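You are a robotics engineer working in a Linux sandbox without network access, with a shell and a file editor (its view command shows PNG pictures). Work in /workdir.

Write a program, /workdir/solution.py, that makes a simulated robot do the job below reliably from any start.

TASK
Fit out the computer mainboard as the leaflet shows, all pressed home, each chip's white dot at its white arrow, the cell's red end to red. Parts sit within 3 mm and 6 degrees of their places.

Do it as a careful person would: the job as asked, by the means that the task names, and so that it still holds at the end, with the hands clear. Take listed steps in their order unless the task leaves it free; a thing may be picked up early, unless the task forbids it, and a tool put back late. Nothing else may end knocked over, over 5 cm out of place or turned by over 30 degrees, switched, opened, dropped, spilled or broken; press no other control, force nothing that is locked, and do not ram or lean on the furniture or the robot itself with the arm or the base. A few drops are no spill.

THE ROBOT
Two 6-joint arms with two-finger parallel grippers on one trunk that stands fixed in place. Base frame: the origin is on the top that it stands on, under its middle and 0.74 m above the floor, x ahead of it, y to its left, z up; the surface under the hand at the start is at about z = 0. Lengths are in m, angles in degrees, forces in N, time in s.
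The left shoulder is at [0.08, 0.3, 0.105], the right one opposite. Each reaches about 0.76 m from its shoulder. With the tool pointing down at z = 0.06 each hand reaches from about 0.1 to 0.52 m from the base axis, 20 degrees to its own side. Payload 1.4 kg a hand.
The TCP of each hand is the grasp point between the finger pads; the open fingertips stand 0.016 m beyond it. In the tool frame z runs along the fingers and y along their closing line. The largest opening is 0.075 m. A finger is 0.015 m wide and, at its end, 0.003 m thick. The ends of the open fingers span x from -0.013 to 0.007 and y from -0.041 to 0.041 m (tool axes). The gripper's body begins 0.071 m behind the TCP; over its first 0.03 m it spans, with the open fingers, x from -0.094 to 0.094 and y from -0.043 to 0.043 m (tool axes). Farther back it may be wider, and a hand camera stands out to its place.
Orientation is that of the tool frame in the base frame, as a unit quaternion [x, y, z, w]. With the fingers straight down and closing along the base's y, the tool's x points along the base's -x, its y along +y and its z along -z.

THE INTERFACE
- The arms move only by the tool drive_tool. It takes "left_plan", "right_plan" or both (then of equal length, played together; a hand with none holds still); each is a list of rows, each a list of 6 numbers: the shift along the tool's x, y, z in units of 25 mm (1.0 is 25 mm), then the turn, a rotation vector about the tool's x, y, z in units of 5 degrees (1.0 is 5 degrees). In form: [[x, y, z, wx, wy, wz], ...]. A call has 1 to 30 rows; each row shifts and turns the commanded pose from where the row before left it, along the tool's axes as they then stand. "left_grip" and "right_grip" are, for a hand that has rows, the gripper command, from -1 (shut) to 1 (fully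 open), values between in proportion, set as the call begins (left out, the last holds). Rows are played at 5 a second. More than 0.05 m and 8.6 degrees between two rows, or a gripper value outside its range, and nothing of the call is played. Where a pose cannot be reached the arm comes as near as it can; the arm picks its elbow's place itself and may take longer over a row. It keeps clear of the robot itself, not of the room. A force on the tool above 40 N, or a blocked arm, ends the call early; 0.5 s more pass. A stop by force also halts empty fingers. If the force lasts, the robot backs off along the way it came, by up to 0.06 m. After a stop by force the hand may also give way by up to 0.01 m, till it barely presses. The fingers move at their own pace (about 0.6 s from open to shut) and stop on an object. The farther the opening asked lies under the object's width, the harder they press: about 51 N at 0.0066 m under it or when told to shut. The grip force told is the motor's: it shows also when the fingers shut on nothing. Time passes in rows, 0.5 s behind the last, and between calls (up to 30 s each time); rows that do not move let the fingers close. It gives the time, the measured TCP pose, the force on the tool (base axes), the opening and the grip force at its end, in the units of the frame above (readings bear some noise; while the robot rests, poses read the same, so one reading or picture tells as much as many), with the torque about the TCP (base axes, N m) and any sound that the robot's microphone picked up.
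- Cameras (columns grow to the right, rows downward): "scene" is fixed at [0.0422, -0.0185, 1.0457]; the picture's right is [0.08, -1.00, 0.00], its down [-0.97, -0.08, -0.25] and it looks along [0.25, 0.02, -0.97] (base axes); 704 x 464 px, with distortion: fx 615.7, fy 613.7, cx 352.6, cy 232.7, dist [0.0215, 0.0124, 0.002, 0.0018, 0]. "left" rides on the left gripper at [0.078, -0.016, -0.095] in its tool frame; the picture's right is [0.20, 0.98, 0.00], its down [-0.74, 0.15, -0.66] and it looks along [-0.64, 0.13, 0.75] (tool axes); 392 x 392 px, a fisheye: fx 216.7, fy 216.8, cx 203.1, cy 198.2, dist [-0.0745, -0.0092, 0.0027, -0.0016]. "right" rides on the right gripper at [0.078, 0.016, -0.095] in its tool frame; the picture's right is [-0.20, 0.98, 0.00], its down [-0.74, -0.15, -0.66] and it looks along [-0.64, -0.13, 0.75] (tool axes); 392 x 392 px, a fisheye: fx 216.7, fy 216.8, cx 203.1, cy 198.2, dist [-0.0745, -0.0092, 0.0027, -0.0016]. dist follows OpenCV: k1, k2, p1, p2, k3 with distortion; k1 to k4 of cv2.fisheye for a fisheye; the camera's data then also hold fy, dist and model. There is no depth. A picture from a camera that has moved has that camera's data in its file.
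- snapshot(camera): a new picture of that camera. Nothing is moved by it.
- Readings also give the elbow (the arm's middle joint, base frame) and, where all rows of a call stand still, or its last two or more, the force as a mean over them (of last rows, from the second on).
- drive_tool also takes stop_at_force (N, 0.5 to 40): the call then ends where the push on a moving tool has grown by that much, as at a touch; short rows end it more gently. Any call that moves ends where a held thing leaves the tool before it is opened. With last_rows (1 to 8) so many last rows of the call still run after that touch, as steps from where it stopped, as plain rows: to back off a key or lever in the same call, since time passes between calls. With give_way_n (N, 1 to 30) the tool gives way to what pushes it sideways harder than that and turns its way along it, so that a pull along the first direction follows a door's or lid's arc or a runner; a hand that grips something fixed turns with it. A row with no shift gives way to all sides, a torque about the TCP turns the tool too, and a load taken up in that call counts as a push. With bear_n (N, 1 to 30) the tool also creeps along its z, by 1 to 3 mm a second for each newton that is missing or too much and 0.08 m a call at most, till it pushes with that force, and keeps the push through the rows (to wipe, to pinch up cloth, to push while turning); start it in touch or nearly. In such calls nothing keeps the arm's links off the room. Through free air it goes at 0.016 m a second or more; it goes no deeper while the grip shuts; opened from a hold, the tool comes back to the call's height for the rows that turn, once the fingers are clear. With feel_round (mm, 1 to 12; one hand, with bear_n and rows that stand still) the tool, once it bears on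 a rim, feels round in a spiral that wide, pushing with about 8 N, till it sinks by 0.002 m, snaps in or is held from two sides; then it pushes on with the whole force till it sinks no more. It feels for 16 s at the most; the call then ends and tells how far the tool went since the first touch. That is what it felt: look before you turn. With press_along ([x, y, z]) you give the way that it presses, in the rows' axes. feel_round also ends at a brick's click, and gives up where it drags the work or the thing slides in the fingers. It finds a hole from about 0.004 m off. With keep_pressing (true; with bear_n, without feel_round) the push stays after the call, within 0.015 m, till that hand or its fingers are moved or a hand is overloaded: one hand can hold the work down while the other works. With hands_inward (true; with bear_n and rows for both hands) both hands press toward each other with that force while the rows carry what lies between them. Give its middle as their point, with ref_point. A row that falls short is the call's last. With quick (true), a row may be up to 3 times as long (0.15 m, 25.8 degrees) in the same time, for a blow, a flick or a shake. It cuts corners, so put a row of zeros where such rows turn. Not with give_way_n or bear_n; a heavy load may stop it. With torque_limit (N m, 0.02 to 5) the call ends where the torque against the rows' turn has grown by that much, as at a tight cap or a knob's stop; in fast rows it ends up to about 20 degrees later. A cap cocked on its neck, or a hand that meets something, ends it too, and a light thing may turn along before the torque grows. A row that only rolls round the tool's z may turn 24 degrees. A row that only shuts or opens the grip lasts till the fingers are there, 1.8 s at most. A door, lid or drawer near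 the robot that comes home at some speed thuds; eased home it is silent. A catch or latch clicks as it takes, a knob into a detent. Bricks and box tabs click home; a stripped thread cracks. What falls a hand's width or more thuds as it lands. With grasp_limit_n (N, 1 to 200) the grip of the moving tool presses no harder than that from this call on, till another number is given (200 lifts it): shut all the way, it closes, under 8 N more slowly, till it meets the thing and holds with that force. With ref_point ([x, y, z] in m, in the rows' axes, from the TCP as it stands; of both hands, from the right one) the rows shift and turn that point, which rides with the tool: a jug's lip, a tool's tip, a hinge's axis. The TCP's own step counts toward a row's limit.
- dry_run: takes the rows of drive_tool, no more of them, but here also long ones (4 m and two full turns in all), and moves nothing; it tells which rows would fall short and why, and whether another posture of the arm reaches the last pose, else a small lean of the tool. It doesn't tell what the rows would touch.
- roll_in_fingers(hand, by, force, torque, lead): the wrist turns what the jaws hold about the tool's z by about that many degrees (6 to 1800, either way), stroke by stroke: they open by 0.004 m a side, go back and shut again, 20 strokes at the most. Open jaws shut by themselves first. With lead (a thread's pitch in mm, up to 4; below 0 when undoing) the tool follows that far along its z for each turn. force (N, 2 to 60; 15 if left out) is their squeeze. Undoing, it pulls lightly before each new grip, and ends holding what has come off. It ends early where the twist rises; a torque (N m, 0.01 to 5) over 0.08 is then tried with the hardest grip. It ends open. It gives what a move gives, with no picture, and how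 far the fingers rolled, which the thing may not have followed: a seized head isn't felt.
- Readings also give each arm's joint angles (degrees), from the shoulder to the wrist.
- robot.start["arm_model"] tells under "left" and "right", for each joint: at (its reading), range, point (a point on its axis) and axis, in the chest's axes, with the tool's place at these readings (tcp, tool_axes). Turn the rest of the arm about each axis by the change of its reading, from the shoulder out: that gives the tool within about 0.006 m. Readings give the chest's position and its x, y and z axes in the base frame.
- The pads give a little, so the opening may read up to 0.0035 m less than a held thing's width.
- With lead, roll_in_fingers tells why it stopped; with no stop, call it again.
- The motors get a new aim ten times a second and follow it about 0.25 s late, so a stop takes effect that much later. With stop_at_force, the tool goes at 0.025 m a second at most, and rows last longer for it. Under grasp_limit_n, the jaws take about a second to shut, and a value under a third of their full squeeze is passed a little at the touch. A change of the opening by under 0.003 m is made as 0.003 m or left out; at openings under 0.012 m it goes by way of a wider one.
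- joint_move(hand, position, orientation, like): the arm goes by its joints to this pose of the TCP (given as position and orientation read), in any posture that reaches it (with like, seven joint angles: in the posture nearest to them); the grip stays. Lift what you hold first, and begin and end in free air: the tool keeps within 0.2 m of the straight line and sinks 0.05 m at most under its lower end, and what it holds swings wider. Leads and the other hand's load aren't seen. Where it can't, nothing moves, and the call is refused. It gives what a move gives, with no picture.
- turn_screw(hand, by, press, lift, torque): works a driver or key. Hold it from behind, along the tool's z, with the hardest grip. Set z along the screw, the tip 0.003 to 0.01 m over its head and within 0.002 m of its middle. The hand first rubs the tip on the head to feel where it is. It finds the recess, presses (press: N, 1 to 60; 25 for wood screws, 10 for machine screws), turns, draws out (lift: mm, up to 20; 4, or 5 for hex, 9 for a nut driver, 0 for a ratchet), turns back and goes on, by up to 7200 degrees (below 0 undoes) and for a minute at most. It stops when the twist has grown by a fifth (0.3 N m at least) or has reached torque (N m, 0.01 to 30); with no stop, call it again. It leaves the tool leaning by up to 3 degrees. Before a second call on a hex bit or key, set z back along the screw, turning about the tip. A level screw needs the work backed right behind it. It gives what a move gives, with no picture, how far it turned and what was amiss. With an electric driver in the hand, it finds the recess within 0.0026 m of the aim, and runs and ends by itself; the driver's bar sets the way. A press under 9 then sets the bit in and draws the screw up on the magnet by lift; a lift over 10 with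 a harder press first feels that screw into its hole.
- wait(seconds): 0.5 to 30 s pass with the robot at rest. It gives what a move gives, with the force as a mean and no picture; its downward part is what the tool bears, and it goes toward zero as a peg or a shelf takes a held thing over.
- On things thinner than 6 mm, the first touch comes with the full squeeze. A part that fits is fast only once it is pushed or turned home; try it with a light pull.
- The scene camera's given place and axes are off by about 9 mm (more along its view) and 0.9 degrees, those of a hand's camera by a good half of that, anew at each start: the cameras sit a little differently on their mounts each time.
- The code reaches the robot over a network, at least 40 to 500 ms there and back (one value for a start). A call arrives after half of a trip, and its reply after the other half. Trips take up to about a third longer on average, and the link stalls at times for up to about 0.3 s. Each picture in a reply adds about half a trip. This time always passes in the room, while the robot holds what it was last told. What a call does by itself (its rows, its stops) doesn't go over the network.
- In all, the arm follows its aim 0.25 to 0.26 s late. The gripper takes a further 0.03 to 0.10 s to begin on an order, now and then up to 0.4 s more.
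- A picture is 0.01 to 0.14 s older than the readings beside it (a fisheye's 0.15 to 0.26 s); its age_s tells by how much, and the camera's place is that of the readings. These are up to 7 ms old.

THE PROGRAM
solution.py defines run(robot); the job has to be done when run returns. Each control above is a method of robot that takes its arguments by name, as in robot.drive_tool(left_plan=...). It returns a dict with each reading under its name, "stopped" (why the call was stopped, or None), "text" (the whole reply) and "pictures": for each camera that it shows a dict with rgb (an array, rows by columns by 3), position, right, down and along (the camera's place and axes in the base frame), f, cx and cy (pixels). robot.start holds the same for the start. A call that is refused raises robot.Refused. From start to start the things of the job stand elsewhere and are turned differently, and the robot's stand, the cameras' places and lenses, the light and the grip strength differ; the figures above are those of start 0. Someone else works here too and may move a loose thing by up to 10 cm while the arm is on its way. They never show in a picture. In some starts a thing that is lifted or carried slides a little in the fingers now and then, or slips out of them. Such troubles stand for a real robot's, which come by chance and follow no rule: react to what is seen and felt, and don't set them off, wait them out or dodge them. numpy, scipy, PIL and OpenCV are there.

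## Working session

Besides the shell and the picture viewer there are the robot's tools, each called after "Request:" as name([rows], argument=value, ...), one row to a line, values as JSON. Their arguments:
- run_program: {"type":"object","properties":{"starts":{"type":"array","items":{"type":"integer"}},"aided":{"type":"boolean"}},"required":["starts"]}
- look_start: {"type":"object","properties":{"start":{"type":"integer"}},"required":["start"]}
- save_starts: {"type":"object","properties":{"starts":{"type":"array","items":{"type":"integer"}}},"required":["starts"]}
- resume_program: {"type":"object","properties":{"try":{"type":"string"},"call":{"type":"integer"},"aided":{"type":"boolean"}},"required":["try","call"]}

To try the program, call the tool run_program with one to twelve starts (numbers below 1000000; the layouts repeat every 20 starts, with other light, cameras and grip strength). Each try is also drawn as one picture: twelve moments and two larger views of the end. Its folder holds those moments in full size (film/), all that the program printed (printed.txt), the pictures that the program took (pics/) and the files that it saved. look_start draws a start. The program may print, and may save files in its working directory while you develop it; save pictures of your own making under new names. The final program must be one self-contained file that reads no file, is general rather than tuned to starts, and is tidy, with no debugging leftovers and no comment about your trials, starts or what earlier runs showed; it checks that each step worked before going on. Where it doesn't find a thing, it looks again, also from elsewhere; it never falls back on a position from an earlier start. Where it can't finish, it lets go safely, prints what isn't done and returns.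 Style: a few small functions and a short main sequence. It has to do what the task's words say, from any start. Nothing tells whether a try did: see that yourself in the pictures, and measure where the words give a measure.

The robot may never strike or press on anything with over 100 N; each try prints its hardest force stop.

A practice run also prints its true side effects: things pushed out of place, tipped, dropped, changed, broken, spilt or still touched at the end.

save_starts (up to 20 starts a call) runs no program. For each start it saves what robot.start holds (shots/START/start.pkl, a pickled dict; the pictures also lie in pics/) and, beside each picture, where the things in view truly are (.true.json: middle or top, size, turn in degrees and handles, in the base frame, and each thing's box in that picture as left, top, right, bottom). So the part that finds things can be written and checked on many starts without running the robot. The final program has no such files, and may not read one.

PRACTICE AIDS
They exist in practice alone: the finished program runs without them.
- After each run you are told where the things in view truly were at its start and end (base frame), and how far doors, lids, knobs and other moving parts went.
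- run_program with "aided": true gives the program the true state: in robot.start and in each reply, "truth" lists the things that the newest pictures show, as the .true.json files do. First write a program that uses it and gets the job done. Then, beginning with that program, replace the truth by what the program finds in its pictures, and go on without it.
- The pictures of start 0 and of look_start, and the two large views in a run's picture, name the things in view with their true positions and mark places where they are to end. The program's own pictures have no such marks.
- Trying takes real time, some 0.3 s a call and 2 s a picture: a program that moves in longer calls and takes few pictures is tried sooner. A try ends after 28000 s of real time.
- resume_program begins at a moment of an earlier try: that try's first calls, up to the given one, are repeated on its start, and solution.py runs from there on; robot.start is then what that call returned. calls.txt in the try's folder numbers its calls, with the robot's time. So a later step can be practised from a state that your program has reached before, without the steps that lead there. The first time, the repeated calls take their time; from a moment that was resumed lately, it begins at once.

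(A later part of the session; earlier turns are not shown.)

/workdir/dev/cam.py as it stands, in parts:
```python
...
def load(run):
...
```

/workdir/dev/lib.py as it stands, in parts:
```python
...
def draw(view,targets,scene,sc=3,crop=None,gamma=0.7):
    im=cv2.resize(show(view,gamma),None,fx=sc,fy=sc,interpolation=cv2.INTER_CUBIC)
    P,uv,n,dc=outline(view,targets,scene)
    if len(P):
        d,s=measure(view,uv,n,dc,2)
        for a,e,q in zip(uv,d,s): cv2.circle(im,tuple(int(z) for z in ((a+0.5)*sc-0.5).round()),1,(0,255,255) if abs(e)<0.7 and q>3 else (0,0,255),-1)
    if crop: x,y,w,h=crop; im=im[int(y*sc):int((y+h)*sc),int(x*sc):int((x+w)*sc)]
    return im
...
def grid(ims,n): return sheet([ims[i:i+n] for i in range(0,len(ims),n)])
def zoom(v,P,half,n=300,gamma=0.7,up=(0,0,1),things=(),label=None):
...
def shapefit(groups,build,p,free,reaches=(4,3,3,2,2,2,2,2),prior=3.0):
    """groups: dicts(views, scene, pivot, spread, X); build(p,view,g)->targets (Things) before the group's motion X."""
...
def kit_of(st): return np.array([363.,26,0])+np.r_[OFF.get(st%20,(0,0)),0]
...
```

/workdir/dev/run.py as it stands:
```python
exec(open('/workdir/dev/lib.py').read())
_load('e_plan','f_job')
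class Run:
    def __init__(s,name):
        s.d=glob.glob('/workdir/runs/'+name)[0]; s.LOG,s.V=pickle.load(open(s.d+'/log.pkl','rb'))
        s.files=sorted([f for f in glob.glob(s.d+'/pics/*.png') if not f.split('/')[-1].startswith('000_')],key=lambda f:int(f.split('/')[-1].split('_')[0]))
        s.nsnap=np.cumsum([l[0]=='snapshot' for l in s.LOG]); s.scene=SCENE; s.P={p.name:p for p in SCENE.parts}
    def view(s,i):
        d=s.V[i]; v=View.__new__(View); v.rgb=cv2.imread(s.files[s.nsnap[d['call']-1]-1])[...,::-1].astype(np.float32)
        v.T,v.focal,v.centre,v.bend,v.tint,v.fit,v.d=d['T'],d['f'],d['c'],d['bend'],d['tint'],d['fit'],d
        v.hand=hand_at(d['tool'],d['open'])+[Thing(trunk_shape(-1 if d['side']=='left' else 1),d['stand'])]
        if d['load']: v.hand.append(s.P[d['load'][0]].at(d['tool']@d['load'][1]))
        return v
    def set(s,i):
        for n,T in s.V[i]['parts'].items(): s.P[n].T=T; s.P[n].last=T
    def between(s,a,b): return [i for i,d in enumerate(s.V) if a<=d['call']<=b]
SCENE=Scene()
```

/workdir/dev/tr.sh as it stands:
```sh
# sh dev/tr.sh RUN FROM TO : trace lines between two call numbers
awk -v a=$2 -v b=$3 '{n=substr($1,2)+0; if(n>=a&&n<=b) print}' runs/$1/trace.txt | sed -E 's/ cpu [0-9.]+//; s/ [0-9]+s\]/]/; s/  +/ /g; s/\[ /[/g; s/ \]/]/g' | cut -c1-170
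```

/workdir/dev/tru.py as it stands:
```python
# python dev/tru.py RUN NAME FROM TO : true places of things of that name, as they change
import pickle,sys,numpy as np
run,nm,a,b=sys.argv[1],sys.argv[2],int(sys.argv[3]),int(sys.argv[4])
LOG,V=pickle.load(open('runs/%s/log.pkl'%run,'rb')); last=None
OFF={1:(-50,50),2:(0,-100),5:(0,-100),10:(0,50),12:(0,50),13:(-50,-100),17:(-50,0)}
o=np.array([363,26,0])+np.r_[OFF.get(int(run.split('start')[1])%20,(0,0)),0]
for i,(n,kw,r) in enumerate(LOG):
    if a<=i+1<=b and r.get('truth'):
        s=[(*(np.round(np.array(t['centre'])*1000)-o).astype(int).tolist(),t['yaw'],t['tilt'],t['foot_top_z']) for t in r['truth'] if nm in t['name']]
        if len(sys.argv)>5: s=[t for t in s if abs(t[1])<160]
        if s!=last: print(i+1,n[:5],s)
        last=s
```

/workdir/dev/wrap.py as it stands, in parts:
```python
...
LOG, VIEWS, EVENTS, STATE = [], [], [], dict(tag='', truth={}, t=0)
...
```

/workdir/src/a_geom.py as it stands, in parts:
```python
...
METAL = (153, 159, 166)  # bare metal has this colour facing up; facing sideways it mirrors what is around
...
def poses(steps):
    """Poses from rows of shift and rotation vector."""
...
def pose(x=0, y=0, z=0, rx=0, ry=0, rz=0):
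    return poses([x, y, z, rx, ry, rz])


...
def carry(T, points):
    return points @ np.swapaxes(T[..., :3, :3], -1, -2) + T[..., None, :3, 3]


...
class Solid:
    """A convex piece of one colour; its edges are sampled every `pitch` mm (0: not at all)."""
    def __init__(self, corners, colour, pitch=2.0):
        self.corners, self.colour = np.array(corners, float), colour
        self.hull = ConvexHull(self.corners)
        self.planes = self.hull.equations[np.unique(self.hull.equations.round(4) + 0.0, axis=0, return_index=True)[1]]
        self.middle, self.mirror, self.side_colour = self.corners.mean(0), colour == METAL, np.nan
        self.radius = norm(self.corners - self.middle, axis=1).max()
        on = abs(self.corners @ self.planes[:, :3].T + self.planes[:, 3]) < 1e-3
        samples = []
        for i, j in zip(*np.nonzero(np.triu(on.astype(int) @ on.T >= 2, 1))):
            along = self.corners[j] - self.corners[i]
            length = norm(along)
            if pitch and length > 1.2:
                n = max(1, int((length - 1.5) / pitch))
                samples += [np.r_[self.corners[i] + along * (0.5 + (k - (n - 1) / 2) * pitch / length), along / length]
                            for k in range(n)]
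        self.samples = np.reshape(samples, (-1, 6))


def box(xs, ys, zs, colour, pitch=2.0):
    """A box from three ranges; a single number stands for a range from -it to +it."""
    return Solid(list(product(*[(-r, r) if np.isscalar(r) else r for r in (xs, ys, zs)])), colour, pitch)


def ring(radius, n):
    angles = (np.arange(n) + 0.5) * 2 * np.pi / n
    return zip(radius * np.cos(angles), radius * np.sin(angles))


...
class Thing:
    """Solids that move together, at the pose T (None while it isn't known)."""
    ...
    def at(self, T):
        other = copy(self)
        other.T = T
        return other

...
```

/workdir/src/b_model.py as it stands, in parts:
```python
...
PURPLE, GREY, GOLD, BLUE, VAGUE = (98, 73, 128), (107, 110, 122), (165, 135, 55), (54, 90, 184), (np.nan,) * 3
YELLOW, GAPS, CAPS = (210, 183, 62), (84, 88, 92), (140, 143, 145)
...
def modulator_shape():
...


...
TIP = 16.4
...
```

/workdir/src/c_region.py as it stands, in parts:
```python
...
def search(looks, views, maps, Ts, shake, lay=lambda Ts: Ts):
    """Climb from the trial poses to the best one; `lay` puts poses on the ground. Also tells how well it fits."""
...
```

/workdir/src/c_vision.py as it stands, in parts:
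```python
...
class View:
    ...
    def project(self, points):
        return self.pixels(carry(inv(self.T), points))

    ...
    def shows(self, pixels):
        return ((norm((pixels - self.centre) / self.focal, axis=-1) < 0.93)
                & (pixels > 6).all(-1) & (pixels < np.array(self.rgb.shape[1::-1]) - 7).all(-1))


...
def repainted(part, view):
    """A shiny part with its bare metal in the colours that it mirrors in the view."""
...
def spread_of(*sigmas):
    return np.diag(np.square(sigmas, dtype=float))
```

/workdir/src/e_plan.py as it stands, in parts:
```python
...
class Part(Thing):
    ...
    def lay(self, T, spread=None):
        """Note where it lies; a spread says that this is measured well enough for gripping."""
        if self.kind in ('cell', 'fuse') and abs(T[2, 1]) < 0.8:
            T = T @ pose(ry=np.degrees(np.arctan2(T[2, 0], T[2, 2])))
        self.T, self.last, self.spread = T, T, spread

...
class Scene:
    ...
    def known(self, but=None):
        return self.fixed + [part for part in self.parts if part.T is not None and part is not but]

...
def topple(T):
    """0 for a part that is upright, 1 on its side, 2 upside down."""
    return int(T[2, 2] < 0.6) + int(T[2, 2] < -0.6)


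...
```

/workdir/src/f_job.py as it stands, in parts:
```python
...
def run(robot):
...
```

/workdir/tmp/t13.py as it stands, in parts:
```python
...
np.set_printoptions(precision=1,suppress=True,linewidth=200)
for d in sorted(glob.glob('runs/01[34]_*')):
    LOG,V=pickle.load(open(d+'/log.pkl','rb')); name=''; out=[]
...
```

```bash
cd /workdir && f(){ sh dev/tr.sh $1 $2 $3 | grep -v "look\|press \[" | cut -c1-150; python dev/tru.py $1 "$4" $2 $3 | awk 'NR%2==1' | cut -c1-80 | head -12; }; f 014_start33 630 660 "heat sink"; f 014_start38 518 540 modulator;  f 014_start34 555 578 modulator
```

```text
[631] quality modulator [0.34]
[631] ===== heat sink
[637] lying heat sink (86.2 -254.9 23.1 yaw -118 tilt 0) q 0.55
[637] measured q -0.96 0.03/38 (43.1 -283.6 23.2 yaw 61 tilt 0)
[637] measured q 0.52 0.86/688 (86.5 -254.1 22.4 yaw -118 tilt 0)
[637] measured q 0.13 0.28/65 (86.1 -255.1 22.7 yaw -119 tilt 179)
[637] inspect True 0.28/65 (86.5 -254.1 22.4 yaw -118 tilt 0)
[637] PLAN heat sink right from (86.5 -254.1 31.4 yaw -118 tilt 0) to (48.0 30.0 51.0 yaw -0 tilt 0) w 19 slant 0/0 yaw 90 tip -10.0
[639] recheck [0.57 -0.32 0. 0. 0. -0.32] ['0.92/374', '0.44/174'] q [0.5]
[641] recheck [0.11 -0.06 0.01 -0. 0. 0.07] ['0.89/358', '0.23/66'] q [0.45]
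[643] settle n=2 [-1.03 -0.37 -0.87 0.03 0.22 -0.12]
[644] settle n=1 [0.85 -0.85 0.48 -0.14 0.03 -0.18]
[646] picked o 18.0
[649] in hand [-0. -0. -0.14 0.02 -0.01 0.1] ['0.73/245', '0.73/245'] o 18.0
[652] settle n=3 [-0.06 0.08 -1.52 -0.05 0.19 0.49]
[653] in hand [-0.29 0.11 -0.28 0.04 0.13 0.] ['0.70/236', '0.59/211'] o 18.0
[655] settle n=2 [-0.25 0.51 0. 0.06 -0.01 0.07]
[656] set_on True n=3 [-0.45 0.23 4.2 0.06 -0.02 0.09]
630 drive [(91, -256, 23, 152.0, 0, [0.014, 0.032])]
646 drive [(91, -256, 55, 151.0, 0, [0.046, 0.064])]
648 drive [(48, 35, 59, -90.0, 0, [0.05, 0.068])]
651 drive [(48, 34, 49, -90.0, 0, [0.041, 0.058])]
655 drive [(47, 35, 47, -90.0, 1, [0.038, 0.056])]
658 drive [(47, 35, 44, -90.0, 4, [0.034, 0.055])]
660 drive [(47, 36, 44, -90.0, 4, [0.033, 0.055])]
[519] recheck [0.13 -0.18 -0. 0. -0. -0.55] ['0.55/160', '0.57/163'] q [0.48]
[521] recheck [-0.04 -0.1 -0. 0. -0. -0.02] ['0.53/151', '0.53/149'] q [0.44]
[522] settle n=1 [-0.49 -0.67 -0.5 0.01 0.38 -0.17]
[526] settle n=4 [0.49 -0.84 -0.49 -0.12 -0.03 0.13]
[528] picked o 27.0
[532] in hand [-3.07 -0.68 2.79 -0.23 -2.31 0.22] ['0.57/149', '0.77/203'] o 27.0
[534] settle n=2 [0.17 0.33 -0.24 0.13 0.02 0.3]
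[535] kit (-0.2 1.7 0.0 yaw -0 tilt 0) 0.45
[535] in hand [-0.12 -0.1 0.27 -0.1 0.09 0.07] ['0.69/184', '0.68/184'] o 27.0
[536] settle n=1 [-0.38 -0.44 -1.09 -0.36 0.21 0.12]
[537] set_on True n=2 [0.3 0.2 1.29 -0.12 -0.03 0.05]
518 drive [(-58, -343, 23, 87.0, 13, [0.007, 0.039])]
528 drive [(-60, -342, 58, 86.0, 7, [0.044, 0.073])]
530 drive [(58, -121, 78, -92.0, 1, [0.066, 0.09])]
533 drive [(58, -122, 54, -91.0, 2, [0.041, 0.067])]
536 drive [(56, -123, 48, -91.0, 2, [0.036, 0.061])]
[556] kit (45.0 -2.4 -0.0 yaw -1 tilt 0) 0.45
[556] recheck [0.13 -0.48 -0. 0. 0. -0.69] ['0.71/236', '0.74/241'] q [0.55]
[558] kit (46.9 -4.1 0.0 yaw -2 tilt 0) 0.39
[558] recheck [0.11 -0.54 -0.01 -0. 0. -0.12] ['0.45/127', '0.46/130'] q [0.43]
[560] settle n=2 [-1.11 0.74 -1.76 -0.01 0.18 -0.07]
[563] settle n=3 [-0.19 -0.53 -0.42 -0.05 0.02 -0.02]
[565] picked o 27.0
[568] in hand [-3.94 -0.49 3.91 -0.07 -1.71 -0.08] ['0.52/113', '0.86/171'] o 27.0
[571] settle n=3 [-1.09 0.62 -1.86 -0.32 0.03 0.26]
[572] in hand [-0.2 -0.06 0.29 -0.05 -0.1 -0.02] ['0.73/176', '0.76/160'] o 27.0
[574] settle n=2 [0.22 -0.13 0.45 0.17 0.12 0.23]
[575] set_on True n=3 [-0.19 -0.24 0.36 0.26 -0.05 -0.17]
555 drive [(-18, -377, 19, 37.0, 23, [-0.003, 0.041])]
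564 drive [(-18, -377, 19, 37.0, 22, [-0.003, 0.04])]
566 drive [(59, -120, 71, -90.0, 2, [0.059, 0.084])]
568 snaps [(60, -118, 57, -90.0, 1, [0.044, 0.069])]
570 drive [(57, -115, 52, -90.0, 3, [0.038, 0.065])]
573 drive [(58, -116, 51, -90.0, 4, [0.037, 0.065])]
575 drive [(58, -117, 44, -90.0, 4, [0.031, 0.058])]
577 drive [(58, -117, 44, -90.0, 4, [0.03, 0.058])]
```

```bash
cd /workdir && sed -n '/def cell_shape/,/def hand_at/p' src/b_model.py | head -50; cat > tmp/t14.py <<'E'
exec(open('dev/run.py').read())
ims=[]
for name,call in (('014_start38',532),('014_start34',568)):
    R=Run(name); i=R.between(call,call)[0]; R.set(i)
    for k in (i,i+1):
        v=R.view(i); load=v.hand.pop(); load.T=v.d['tool']@R.V[k]['load'][1]
        ims.append(draw(v,[load],SCENE.known()+[load]+v.hand,sc=4,crop=(110,100,170,160)))
cv2.imwrite('tmp/a.png',grid(ims,2))
E
python tmp/t14.py
```

```text
def cell_shape():
    return [rod((-5.6, 12), 7.3, BLUE), rod((-12, -5.6), 7.3, RED)]


def fuse_shape():
    return [rod((-10, 10), 2.7, WHITE)] + [rod((s * 10, s * 16), 3.1, CAPS) for s in (-1, 1)]


def modulator_shape():
    jack = Solid([(x, a - 11.75, b - 8.8) for a, b in ring(4, 12) for x in (13.75, 21.1)], GOLD, 1)
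    return [box(13.74, 21.69, (-18.4, -0.05), METAL, 1.2), box(13.75, 21.7, (-0.05, 0), METAL, 1.2),
            box((-8.75, 8.3), (-5.9, 18.4), (0, 0.05), YELLOW, 1), box((-9.3, -7.4), (-3.8, 15.6), (-24, -18.4), GOLD, 1), jack]


def sink_shape():
    """The gaps between the fins count as dark stripes."""
    return ([box(9.6, 25.9, (-12.4, 0), METAL, 1.2), box(9.5, 28.5, (-14.2, -12.4), METAL, 1.2)]
            + [box(around(x, 1.4), 25.95, (-12, 0.05), GAPS, 1.2) for x in (-6.66, -2.22, 2.22, 6.66)]
            + [box(6, (s * 26.4, s * 28.5), (-18, -14.2), METAL, 1) for s in (-1, 1)])


def finger_shape(side):
    """A finger in the tool's axes, with its pad at y = 0."""
    def section(z, back, front, thick):
        return [(x, side * y, z) for x in (back, front) for y in (0.2, 0.2 + thick)]
    tip, knee, root = section(16, -6, 6.7, 2.8), section(-14, -28.5, 8.4, 6.7), section(-45, -49, 9.2, 18.7)
    return [Solid(tip + knee, HAND, 1), Solid(knee + root, HAND, 0), Solid(root + section(-62, -90, 10, 28), HAND, 0)]


FINGERS = {side: Thing(finger_shape(side)) for side in (-1, 1)}
PALM = Thing([box((-94, 14), 52, (-100, -62), HAND, 0)])
TIP = 16.4


def hand_at(T, opening):
```

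View /workdir/tmp/a.png

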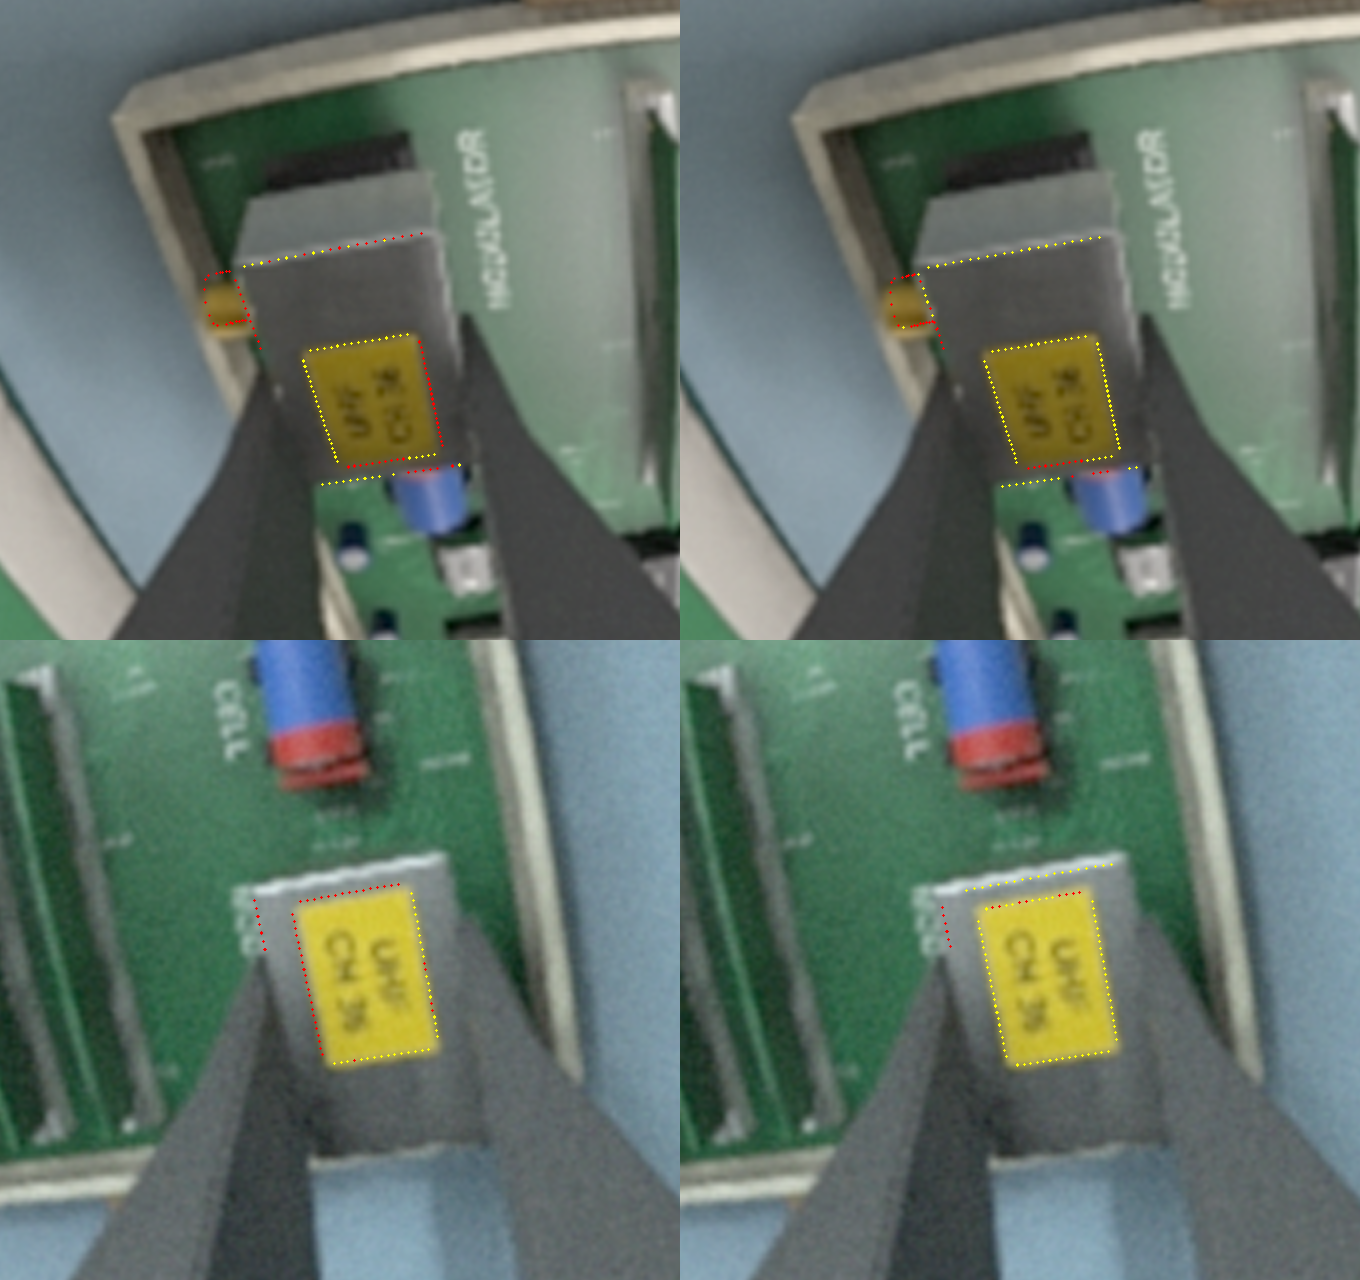

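```bash
cd /workdir && cat > tmp/t15.py <<'E'
exec(open('/workdir/dev/run.py').read())
import re
KEY={'chip':('chip','crystal'),'memory':('memory',),'fuse':('fuse',),'cell':('cell',),'can':('modulator',),'sink':('heat sink',)}
for d in sorted(sum([glob.glob('runs/'+a+'*') for a in sys.argv[1:]],[])):
    R=Run(d[5:]); o=kit_of(int(d.split('start')[1])); name=''
    for l in open(d+'/trace.txt'):
        m=re.search(r'===== (.*)',l)
        if m: name=m.group(1)
        if 'in hand' not in l: continue
        n=int(l.split()[0][1:]); c=np.array(re.search(r'hand \[(.*?)\]',l).group(1).split(),float)
        if norm(c[:3])<1.3 and norm(c[3:])<2: continue
        i=R.between(n,n)[0]; v=R.V[i]; p=R.P[name]; mid=((p.corners.max(0)+p.corners.min(0))/2)[None]
        h0=v['load'][1]; h1=pose(z=TIP-4)@poses(c)@pose(z=4-TIP)@h0
        tr=[t for t in R.LOG[n-1][2].get('truth') or [] if any(k in t['name'] for k in KEY[p.kind])]
        c0,c1=(carry(v['tool']@h,mid)[0] for h in (h0,h1))
        tr=[t for t in tr if norm(np.array(t['centre'])*1000-o-c0)<12]
        if not tr: continue
        t=np.array(tr[0]['centre'])*1000-o
        print(d[5:].ljust(12),n,name[:10].ljust(10),c.round(1),'err %.1f -> %.1f'%(norm(c0-t),norm(c1-t)),'tilt',tr[0]['tilt'],'%.0f -> %.0f'%tuple(np.degrees(np.arccos((v['tool']@h)[2,2])) for h in (h0,h1)),l.split(']')[2][1:])
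E
python tmp/t15.py 012 013 014 | sed -E 's/ +/ /g'
```

```text
012_start0 887 modulator [ 0.5 -0.1 -0. 0. 2.9 0. ] err 1.6 -> 1.0 tilt 89 90 -> 87 ['0.81/353', '0.84/366'
012_start12 538 cell [-2.6 -0.2 -1.4 0. -2.7 -0. ] err 4.3 -> 3.2 tilt 18 7 -> 9 ['0.17/6', '0.89/41'
012_start12 757 modulator [ -1.2 -0.8 7.4 -0.1 -12.4 -0. ] err 3.7 -> 6.8 tilt 9 4 -> 16 ['0.24/60', '0.68/177'
012_start12 868 modulator [ 0.1 -0.2 1.4 -0.2 -1.4 0. ] err 2.2 -> 1.5 tilt 23 25 -> 26 ['0.90/381', '0.94/396'
012_start12 1053 modulator [ 1. -0.2 0. -0.1 -3.3 0.2] err 2.3 -> 1.8 tilt 1 0 -> 3 ['0.55/181', '0.54/179'
012_start2 826 modulator [-1. -0.3 0.4 0. 2.7 0. ] err 0.6 -> 0.6 tilt 2 0 -> 3 ['0.80/196', '0.86/210'
012_start3 659 modulator [-1.4 -0.1 1.8 -0.2 -4.7 0.3] err 1.2 -> 1.2 tilt 86 90 -> 86 ['0.45/78', '0.64/117'
012_start3 725 modulator [-0.7 -0.2 0.1 -0. -2.5 0. ] err 0.9 -> 0.8 tilt 6 1 -> 2 ['0.93/243', '0.92/241'
013_start10 63 processor [-1.4 -0.4 1.3 0. -2.3 0.1] err 1.3 -> 3.2 tilt 5 0 -> 2 ['0.53/50', '0.89/78'
013_start17 591 modulator [ -2.2 -0.1 0.3 -0. -12.6 -0.1] err 1.7 -> 1.7 tilt 89 90 -> 78 ['0.38/27', '0.65/47'
013_start17 937 modulator [-2.8 -0.6 2.8 -0.2 -7.7 0. ] err 4.0 -> 1.7 tilt 17 13 -> 21 ['0.61/164', '0.84/222'
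013_start19 316 left port [-1.2 0.2 -0.9 -0. -1.4 -0.1] err 2.3 -> 1.5 tilt 0 0 -> 1 ['0.64/16', '1.00/25'
013_start6 530 modulator [-0.5 -0.2 0.2 0.1 2.6 -0.1] err 1.3 -> 1.9 tilt 1 0 -> 2 ['0.94/205', '0.96/208'
014_start20 68 processor [-1.3 0.1 -0.7 -0. 0.1 -0. ] err 1.3 -> 0.9 tilt 1 0 -> 1 ['0.83/97', '0.84/98'
014_start20 512 cell [-1.3 -0.1 -0.6 -0. -0.5 0. ] err 1.3 -> 0.4 tilt 11 1 -> 1 ['0.51/22', '0.51/23'
014_start20 547 modulator [-1.1 -0.4 0.7 0. -2.2 0. ] err 0.6 -> 1.4 tilt 12 12 -> 14 ['0.79/289', '0.79/284'
014_start21 557 modulator [-0.7 -0.3 0.2 0. 2.8 -0.1] err 0.8 -> 1.1 tilt 1 0 -> 3 ['0.98/205', '0.99/206'
014_start22 762 fuse [ 4.4 -0.1 0.4 -0. -10. 0.1] err 1.7 -> 5.2 tilt 12 0 -> 10 ['0.32/10', '0.61/20'
014_start22 1085 modulator [-0.9 -0.3 0.2 0. 3. 0. ] err 1.6 -> 2.5 tilt 2 1 -> 4 ['0.98/208', '0.98/207'
014_start23 67 processor [-1.3 0. -0.6 0. 0.2 -0. ] err 1.7 -> 0.7 tilt 1 0 -> 0 ['0.92/100', '0.95/103'
014_start29 529 modulator [-0.6 -0.4 0.3 0. 2.7 -0. ] err 1.4 -> 2.3 tilt 2 0 -> 3 ['0.95/205', '0.95/205'
014_start32 85 video chip [-1.2 0.1 -0.7 -0. -0. 0.1] err 1.1 -> 0.8 tilt 0 1 -> 1 ['0.88/82', '0.87/81'
014_start32 529 modulator [-1.4 -0.9 -0.6 -0.2 1.9 0.1] err 2.0 -> 1.7 tilt 2 1 -> 3 ['0.51/148', '0.64/188'
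014_start32 618 modulator [-2.8 -0.2 3.6 -0.1 -2.5 -0.1] err 2.6 -> 7.2 tilt 1 1 -> 3 ['0.54/155', '0.69/203'
014_start33 601 modulator [-0.8 -0.4 0. -0.1 4.3 0.2] err 1.8 -> 2.7 tilt 3 1 -> 4 ['0.97/203', '0.95/198'
014_start34 353 memory mod [-1.5 -0. -0.5 0. 1.4 -0. ] err 1.8 -> 0.7 tilt 1 0 -> 1 ['0.47/19', '0.79/30'
014_start34 568 modulator [-3.9 -0.5 3.9 -0.1 -1.7 -0.1] err 1.0 -> 5.2 tilt 1 1 -> 2 ['0.52/113', '0.86/171'
014_start34 625 heat sink [-1.2 -0.1 -0.5 -0. -4.4 0. ] err 1.4 -> 1.4 tilt 2 1 -> 4 ['0.09/5', '0.93/81'
014_start38 482 cell [-1.1 -0. -0.7 -0. -0.5 0. ] err 2.0 -> 1.4 tilt 12 0 -> 1 ['0.60/26', '0.75/33'
014_start38 532 modulator [-3.1 -0.7 2.8 -0.2 -2.3 0.2] err 1.8 -> 6.3 tilt 0 0 -> 2 ['0.57/149', '0.77/203'
014_start38 612 modulator [ 0.9 0.1 0.1 -0. -3.1 0.1] err 2.6 -> 1.9 tilt 2 1 -> 4 ['0.71/211', '0.74/226'
014_start38 614 modulator [-0.6 0. -0.3 -0. 2.8 0. ] err 1.9 -> 2.2 tilt 2 0 -> 2 ['0.85/198', '0.64/172'
014_start38 654 modulator [ 0.8 0. 0.1 -0. -2.9 0. ] err 2.3 -> 1.7 tilt 1 0 -> 3 ['0.70/211', '0.71/221'
014_start38 656 modulator [-0.6 -0. -0.2 -0. 2.8 0.1] err 1.6 -> 1.9 tilt 2 0 -> 3 ['0.84/198', '0.38/118'
014_start38 681 modulator [ 0.8 0. 0.1 -0. -3.2 0. ] err 1.7 -> 1.1 tilt 1 0 -> 3 ['0.72/218', '0.72/220'
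```

```bash
cd /workdir && cat > tmp/t16.py <<'E'
exec(open('/workdir/dev/run.py').read())
P=[p for p in SCENE.parts if p.kind=='can'][0]; home=P.homes[0]
groups=[]
for d in sorted(glob.glob('runs/01[34]_*')):
    R=Run(d[5:]); vs=[]
    for i,v in enumerate(R.V):
        T=v['parts']['modulator']
        if T is not None and abs(T-home).max()<0.01 and norm(v['T'][:3,3]-home[:3,3])<190 and v['fit']>0.55:
            w=R.view(i)
            if w.shows(w.project(home[None,:3,3]))[0]: vs.append(w)
    if vs: groups.append(dict(views=vs[:4],scene=SCENE.fixed,pivot=home,spread=spread_of(.4,.4,.2,.3,.3,.6)))
print(len(groups),sum(len(g['views']) for g in groups))
def shape(p):
    jack = Solid([(x, a +p['jy'], b +p['jz']) for a, b in ring(p['jr'], 12) for x in (p['w'], p['jx'])], GOLD, 1)
    return [box(p['w']-.01, p['l']-.01, (p['b'], p['t']-0.05), METAL, 1.2), box(p['w'], p['l'], (p['t']-0.05, p['t']), METAL, 1.2),
            box((p['x0'], p['x1']), (p['y0'], p['y1']), (p['t'], p['t']+p['h']), YELLOW, 1), jack]
base=Thing(shape(dict(w=13.75,l=21.7,b=-18.4,t=0,h=0.05,x0=-8.75,x1=8.3,y0=-5.9,y1=18.4,jy=-11.75,jz=-8.8,jr=4,jx=21.1)))
def build(p,v,g):
    t=Thing(shape(p),home.copy())
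    if 'col' not in vars(v):
        v.col=[(s.colour,getattr(s,'side_colour',None)) for s in repainted(P.at(home) if 0 else (P.lay(home) or P),v).solids[:2]]
    for s,(c,sc) in zip(t.solids,v.col): s.colour=c; s.side_colour=sc
    return [Thing(t.solids,home.copy())]
p=dict(w=13.75,l=21.7,b=-18.4,t=0,h=0.05,x0=-8.75,x1=8.3,y0=-5.9,y1=18.4,jy=-11.75,jz=-8.8,jr=4,jx=21.1)
shapefit(groups,build,p,['w','l','t','x0','x1','y0','y1'],reaches=(3,2,2))
E
sed -n '/^class Solid/,/^def gap/p' src/a_geom.py; timeout 500 python tmp/t16.py 2>&1 | tail -5
```

```text
class Solid:
    """A convex piece of one colour; its edges are sampled every `pitch` mm (0: not at all)."""

    def __init__(self, corners, colour, pitch=2.0):
        self.corners, self.colour = np.array(corners, float), colour
        self.hull = ConvexHull(self.corners)
        self.planes = self.hull.equations[np.unique(self.hull.equations.round(4) + 0.0, axis=0, return_index=True)[1]]
        self.middle, self.mirror, self.side_colour = self.corners.mean(0), colour == METAL, np.nan
        self.radius = norm(self.corners - self.middle, axis=1).max()
        on = abs(self.corners @ self.planes[:, :3].T + self.planes[:, 3]) < 1e-3
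        samples = []
        for i, j in zip(*np.nonzero(np.triu(on.astype(int) @ on.T >= 2, 1))):
            along = self.corners[j] - self.corners[i]
            length = norm(along)
            if pitch and length > 1.2:
                n = max(1, int((length - 1.5) / pitch))
                samples += [np.r_[self.corners[i] + along * (0.5 + (k - (n - 1) / 2) * pitch / length), along / length]
                            for k in range(n)]
        self.samples = np.reshape(samples, (-1, 6))


def box(xs, ys, zs, colour, pitch=2.0):
    """A box from three ranges; a single number stands for a range from -it to +it."""
    return Solid(list(product(*[(-r, r) if np.isscalar(r) else r for r in (xs, ys, zs)])), colour, pitch)


def ring(radius, n):
    angles = (np.arange(n) + 0.5) * 2 * np.pi / n
    return zip(radius * np.cos(angles), radius * np.sin(angles))


def disc(x, y, zs, radius, colour, pitch=1.5):
    return Solid([(x + a, y + b, z) for a, b in ring(radius * 1.03, 8 if radius < 3 else 12) for z in zs], colour, pitch)


def rod(ys, radius, colour, pitch=1.5):
    return Solid([(a, y, b) for a, b in ring(radius * 1.01, 16) for y in ys], colour, pitch)


class Thing:
    """Solids that move together, at the pose T (None while it isn't known)."""

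    shiny = False

    def __init__(self, solids, T=None):
        self.solids, self.T = solids, T
        self.corners = np.vstack([s.corners for s in solids])
        self.samples = np.vstack([s.samples for s in solids])
        self.colours = np.vstack([np.tile(s.colour, (len(s.samples), 1)) for s in solids])
        self.low, self.high = (np.array([end(s.corners, 0) for s in solids]) for end in (np.min, np.max))
        self.middle = (self.low.min(0) + self.high.max(0)) / 2

    def at(self, T):
        other = copy(self)
        other.T = T
        return other

    def skin(self, n):
        """About n points spread over the outside: places, normals, their solids' numbers, and the area of each."""
        rng = np.random.default_rng(0)
        faces = np.vstack([s.corners[s.hull.simplices] for s in self.solids])
        normals = np.vstack([s.hull.equations[:, :3] for s in self.solids])
        owners = np.repeat(np.arange(len(self.solids)), [len(s.hull.simplices) for s in self.solids])
        areas = np.cumsum(norm(np.cross(faces[:, 1] - faces[:, 0], faces[:, 2] - faces[:, 0]), axis=1) / 2)
        i = rng.permutation(np.searchsorted(areas, (np.arange(n) + 0.5) * areas[-1] / n))
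        points = np.einsum('nk,nkj->nj', rng.dirichlet((1, 1, 1), n), faces[i])
        bare = gap(points + 0.02 * normals[i], [self.at(pose())]) > 0
        return points[bare], normals[i][bare], owners[i][bare], areas[-1] / n


def gap(points, things, most=8.0):
18 34
median 0.229 n 9987
w=13.85, l=21.84, t=0.78, x0=-7.65, x1=8.55, y0=-6.06, y1=18.06
```

```bash
cd /workdir && cat >> tmp/t16.py <<'E'
ims=[]
for g in groups[:12]:
    v=g['views'][0]; t=Thing(modulator_shape(),home.copy())
    ims.append(zoom(v,home[:3,3],30,n=380,up=(1,0,0),things=[t]))
cv2.imwrite('tmp/a.png',grid(ims,4))
E
timeout 500 python tmp/t16.py 2>&1 | tail -5
```

```text
18 34
median 0.229 n 9987
w=13.85, l=21.84, t=0.78, x0=-7.65, x1=8.55, y0=-6.06, y1=18.06
```

View /workdir/tmp/a.png

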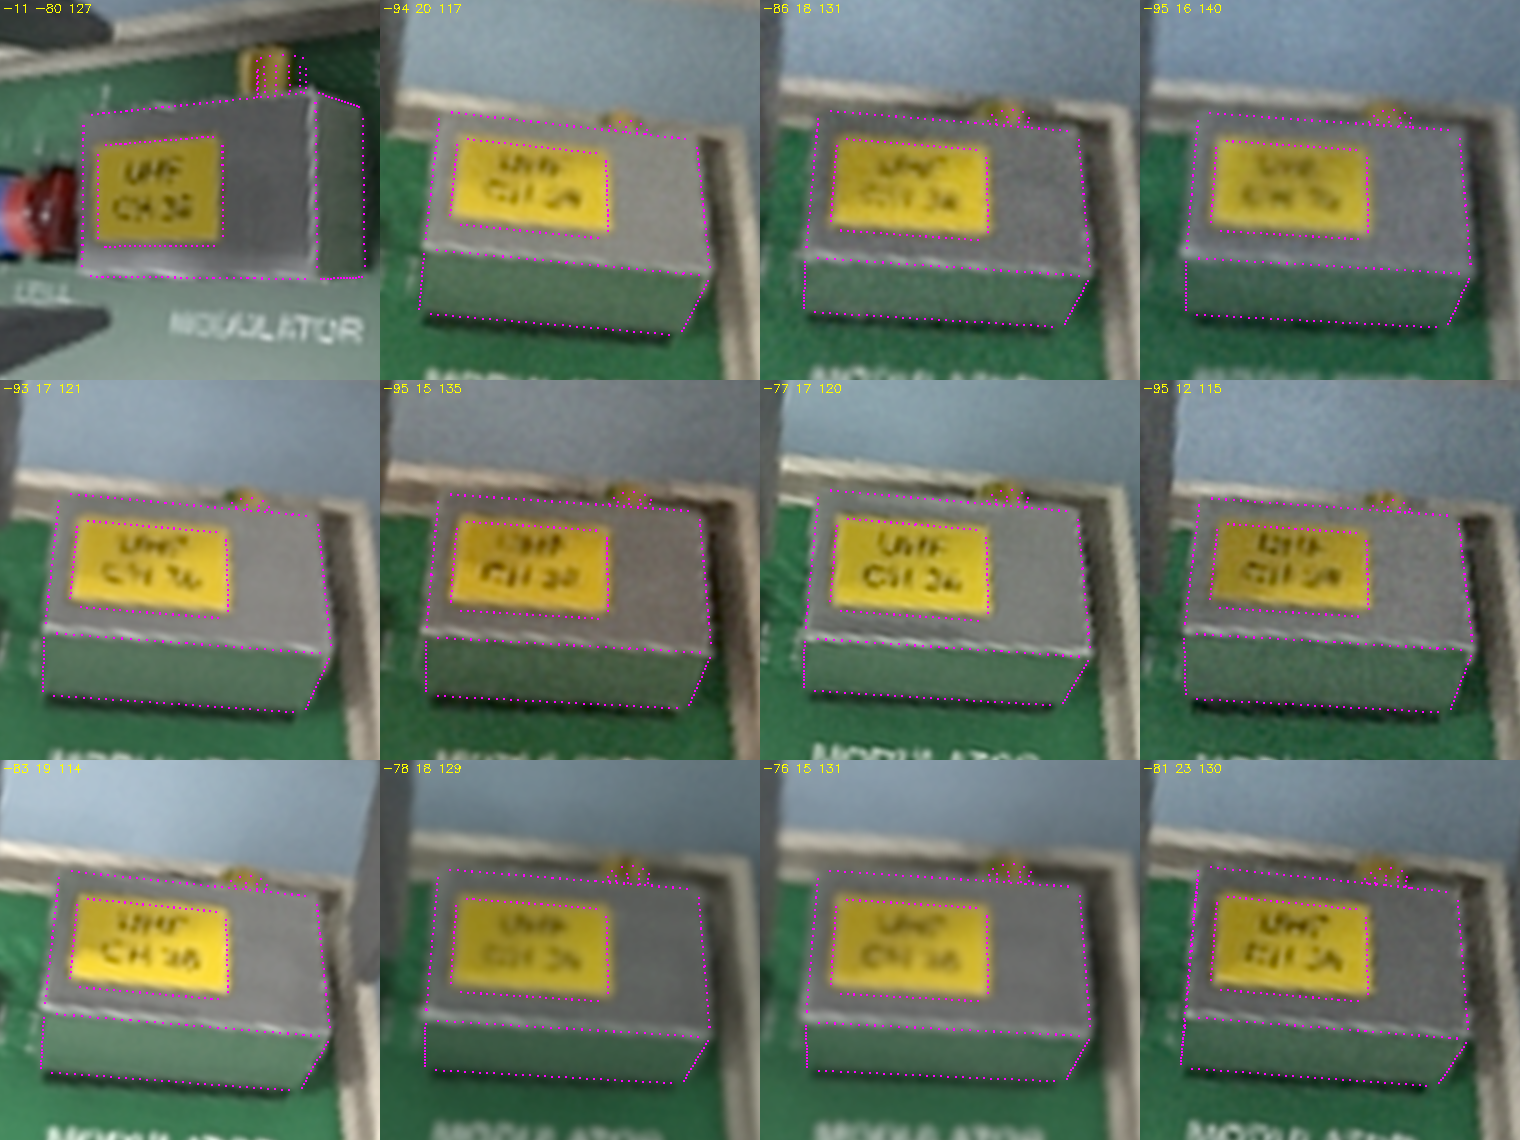

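```bash
cd /workdir && cat > tmp/t17.py <<'E'
exec(open('/workdir/dev/run.py').read())
import re
P=[p for p in SCENE.parts if p.kind=='can'][0]; home=P.homes[0]
groups=[]
for d in sorted(glob.glob('runs/01[234]_*')):
    R=Run(d[5:]); vs=[]; name=''
    for i,v in enumerate(R.V):
        T=v['parts']['modulator']
        if T is not None and abs(T-home).max()<0.01 and norm(v['T'][:3,3]-home[:3,3])<200 and v['fit']>0.55:
            w=R.view(i)
            if w.shows(w.project(home[None,:3,3]))[0]: vs.append(w)
    if vs and d[7]!='2': groups.append(dict(views=vs[:4],scene=SCENE.fixed,pivot=home,T=home,spread=spread_of(.5,.5,.5,.3,.3,.6),k='seat'))
    for l in open(d+'/trace.txt'):
        m=re.search(r'===== (.*)',l)
        if m: name=m.group(1)
        if name=='modulator' and 'inspect True' in l:
            n=int(l.split()[0][1:]); ii=R.between(n-8,n)[-3:]; j=ii[-1]+1
            T=R.V[j]['parts']['modulator']
            if T is None or len(ii)<3 or min(R.V[i]['fit'] for i in ii)<0.55: continue
            ii+=[j] if R.V[j]['tag']=='modulator' and R.V[j]['fit']>0.55 else []
            groups.append(dict(views=[R.view(i) for i in ii],scene=SCENE.fixed,pivot=pose(*carry(T,P.middle[None])[0]),T=T,spread=spread_of(1.5,1.5,1.5,2,2,2),k='lie%d'%topple(T)))
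from collections import Counter
print(Counter(g['k'] for g in groups))
def shape(p):
    jack = Solid([(x, a +p['jy'], b +p['jz']) for a, b in ring(p['jr'], 12) for x in (p['w'], p['jx'])], GOLD, 1)
    return [box(p['w']-.01, p['l']-.01, (p['b'], -0.05), METAL, 1.6), box(p['w'], p['l'], (-0.05, 0), METAL, 1.6),
            box((p['x0'], p['x1']), (p['y0'], p['y1']), (p['h']-0.05, p['h']), YELLOW, 1.4), box((p['px']-.95, p['px']+.95), (p['p0'], p['p1']), (p['pz'], p['b']), GOLD, 1.4), jack]
def build(p,v,g):
    ss=shape(p)
    if 'col' not in vars(v):
        P.lay(g['T']); v.col=[(s.colour,getattr(s,'side_colour',None)) for s in repainted(P,v).solids[:2]]
    for s,(c,sc) in zip(ss,v.col): s.colour=c; s.side_colour=sc
    return [Thing(ss,g['T'].copy())]
p=dict(w=13.8,l=21.8,b=-18.4,h=0.4,x0=-8.1,x1=8.3,y0=-5.9,y1=18.2,jy=-11,jz=-8.8,jr=4,jx=21.1,px=-8.35,p0=-3.8,p1=15.6,pz=-24)
shapefit(groups[::int(sys.argv[1])],build,p,['w','l','b','h','x0','x1','y0','y1','jy','jz','jr','jx','px','p0','p1','pz'],reaches=(3,2,2))
print('seat offset',np.median([g['x'] for g in groups if g['k']=='seat' and 'x' in g],0))
E
timeout 560 python tmp/t17.py 1 2>&1 | tail -5
```

```text
Counter({'lie0': 18, 'seat': 18, 'lie1': 5})
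median 0.208 n 23347
w=13.85, l=21.93, b=-18.15, h=0.90, x0=-7.97, x1=8.06, y0=-5.97, y1=18.07, jy=-10.39, jz=-7.89, jr=4.13, jx=21.65, px=-9.00(0.3), p0=-4.39(0.3), p1=16.04(0.2), pz=-23.36
seat offset [-0.09  0.06  0.19 -0.02 -0.04 -0.  ]
```

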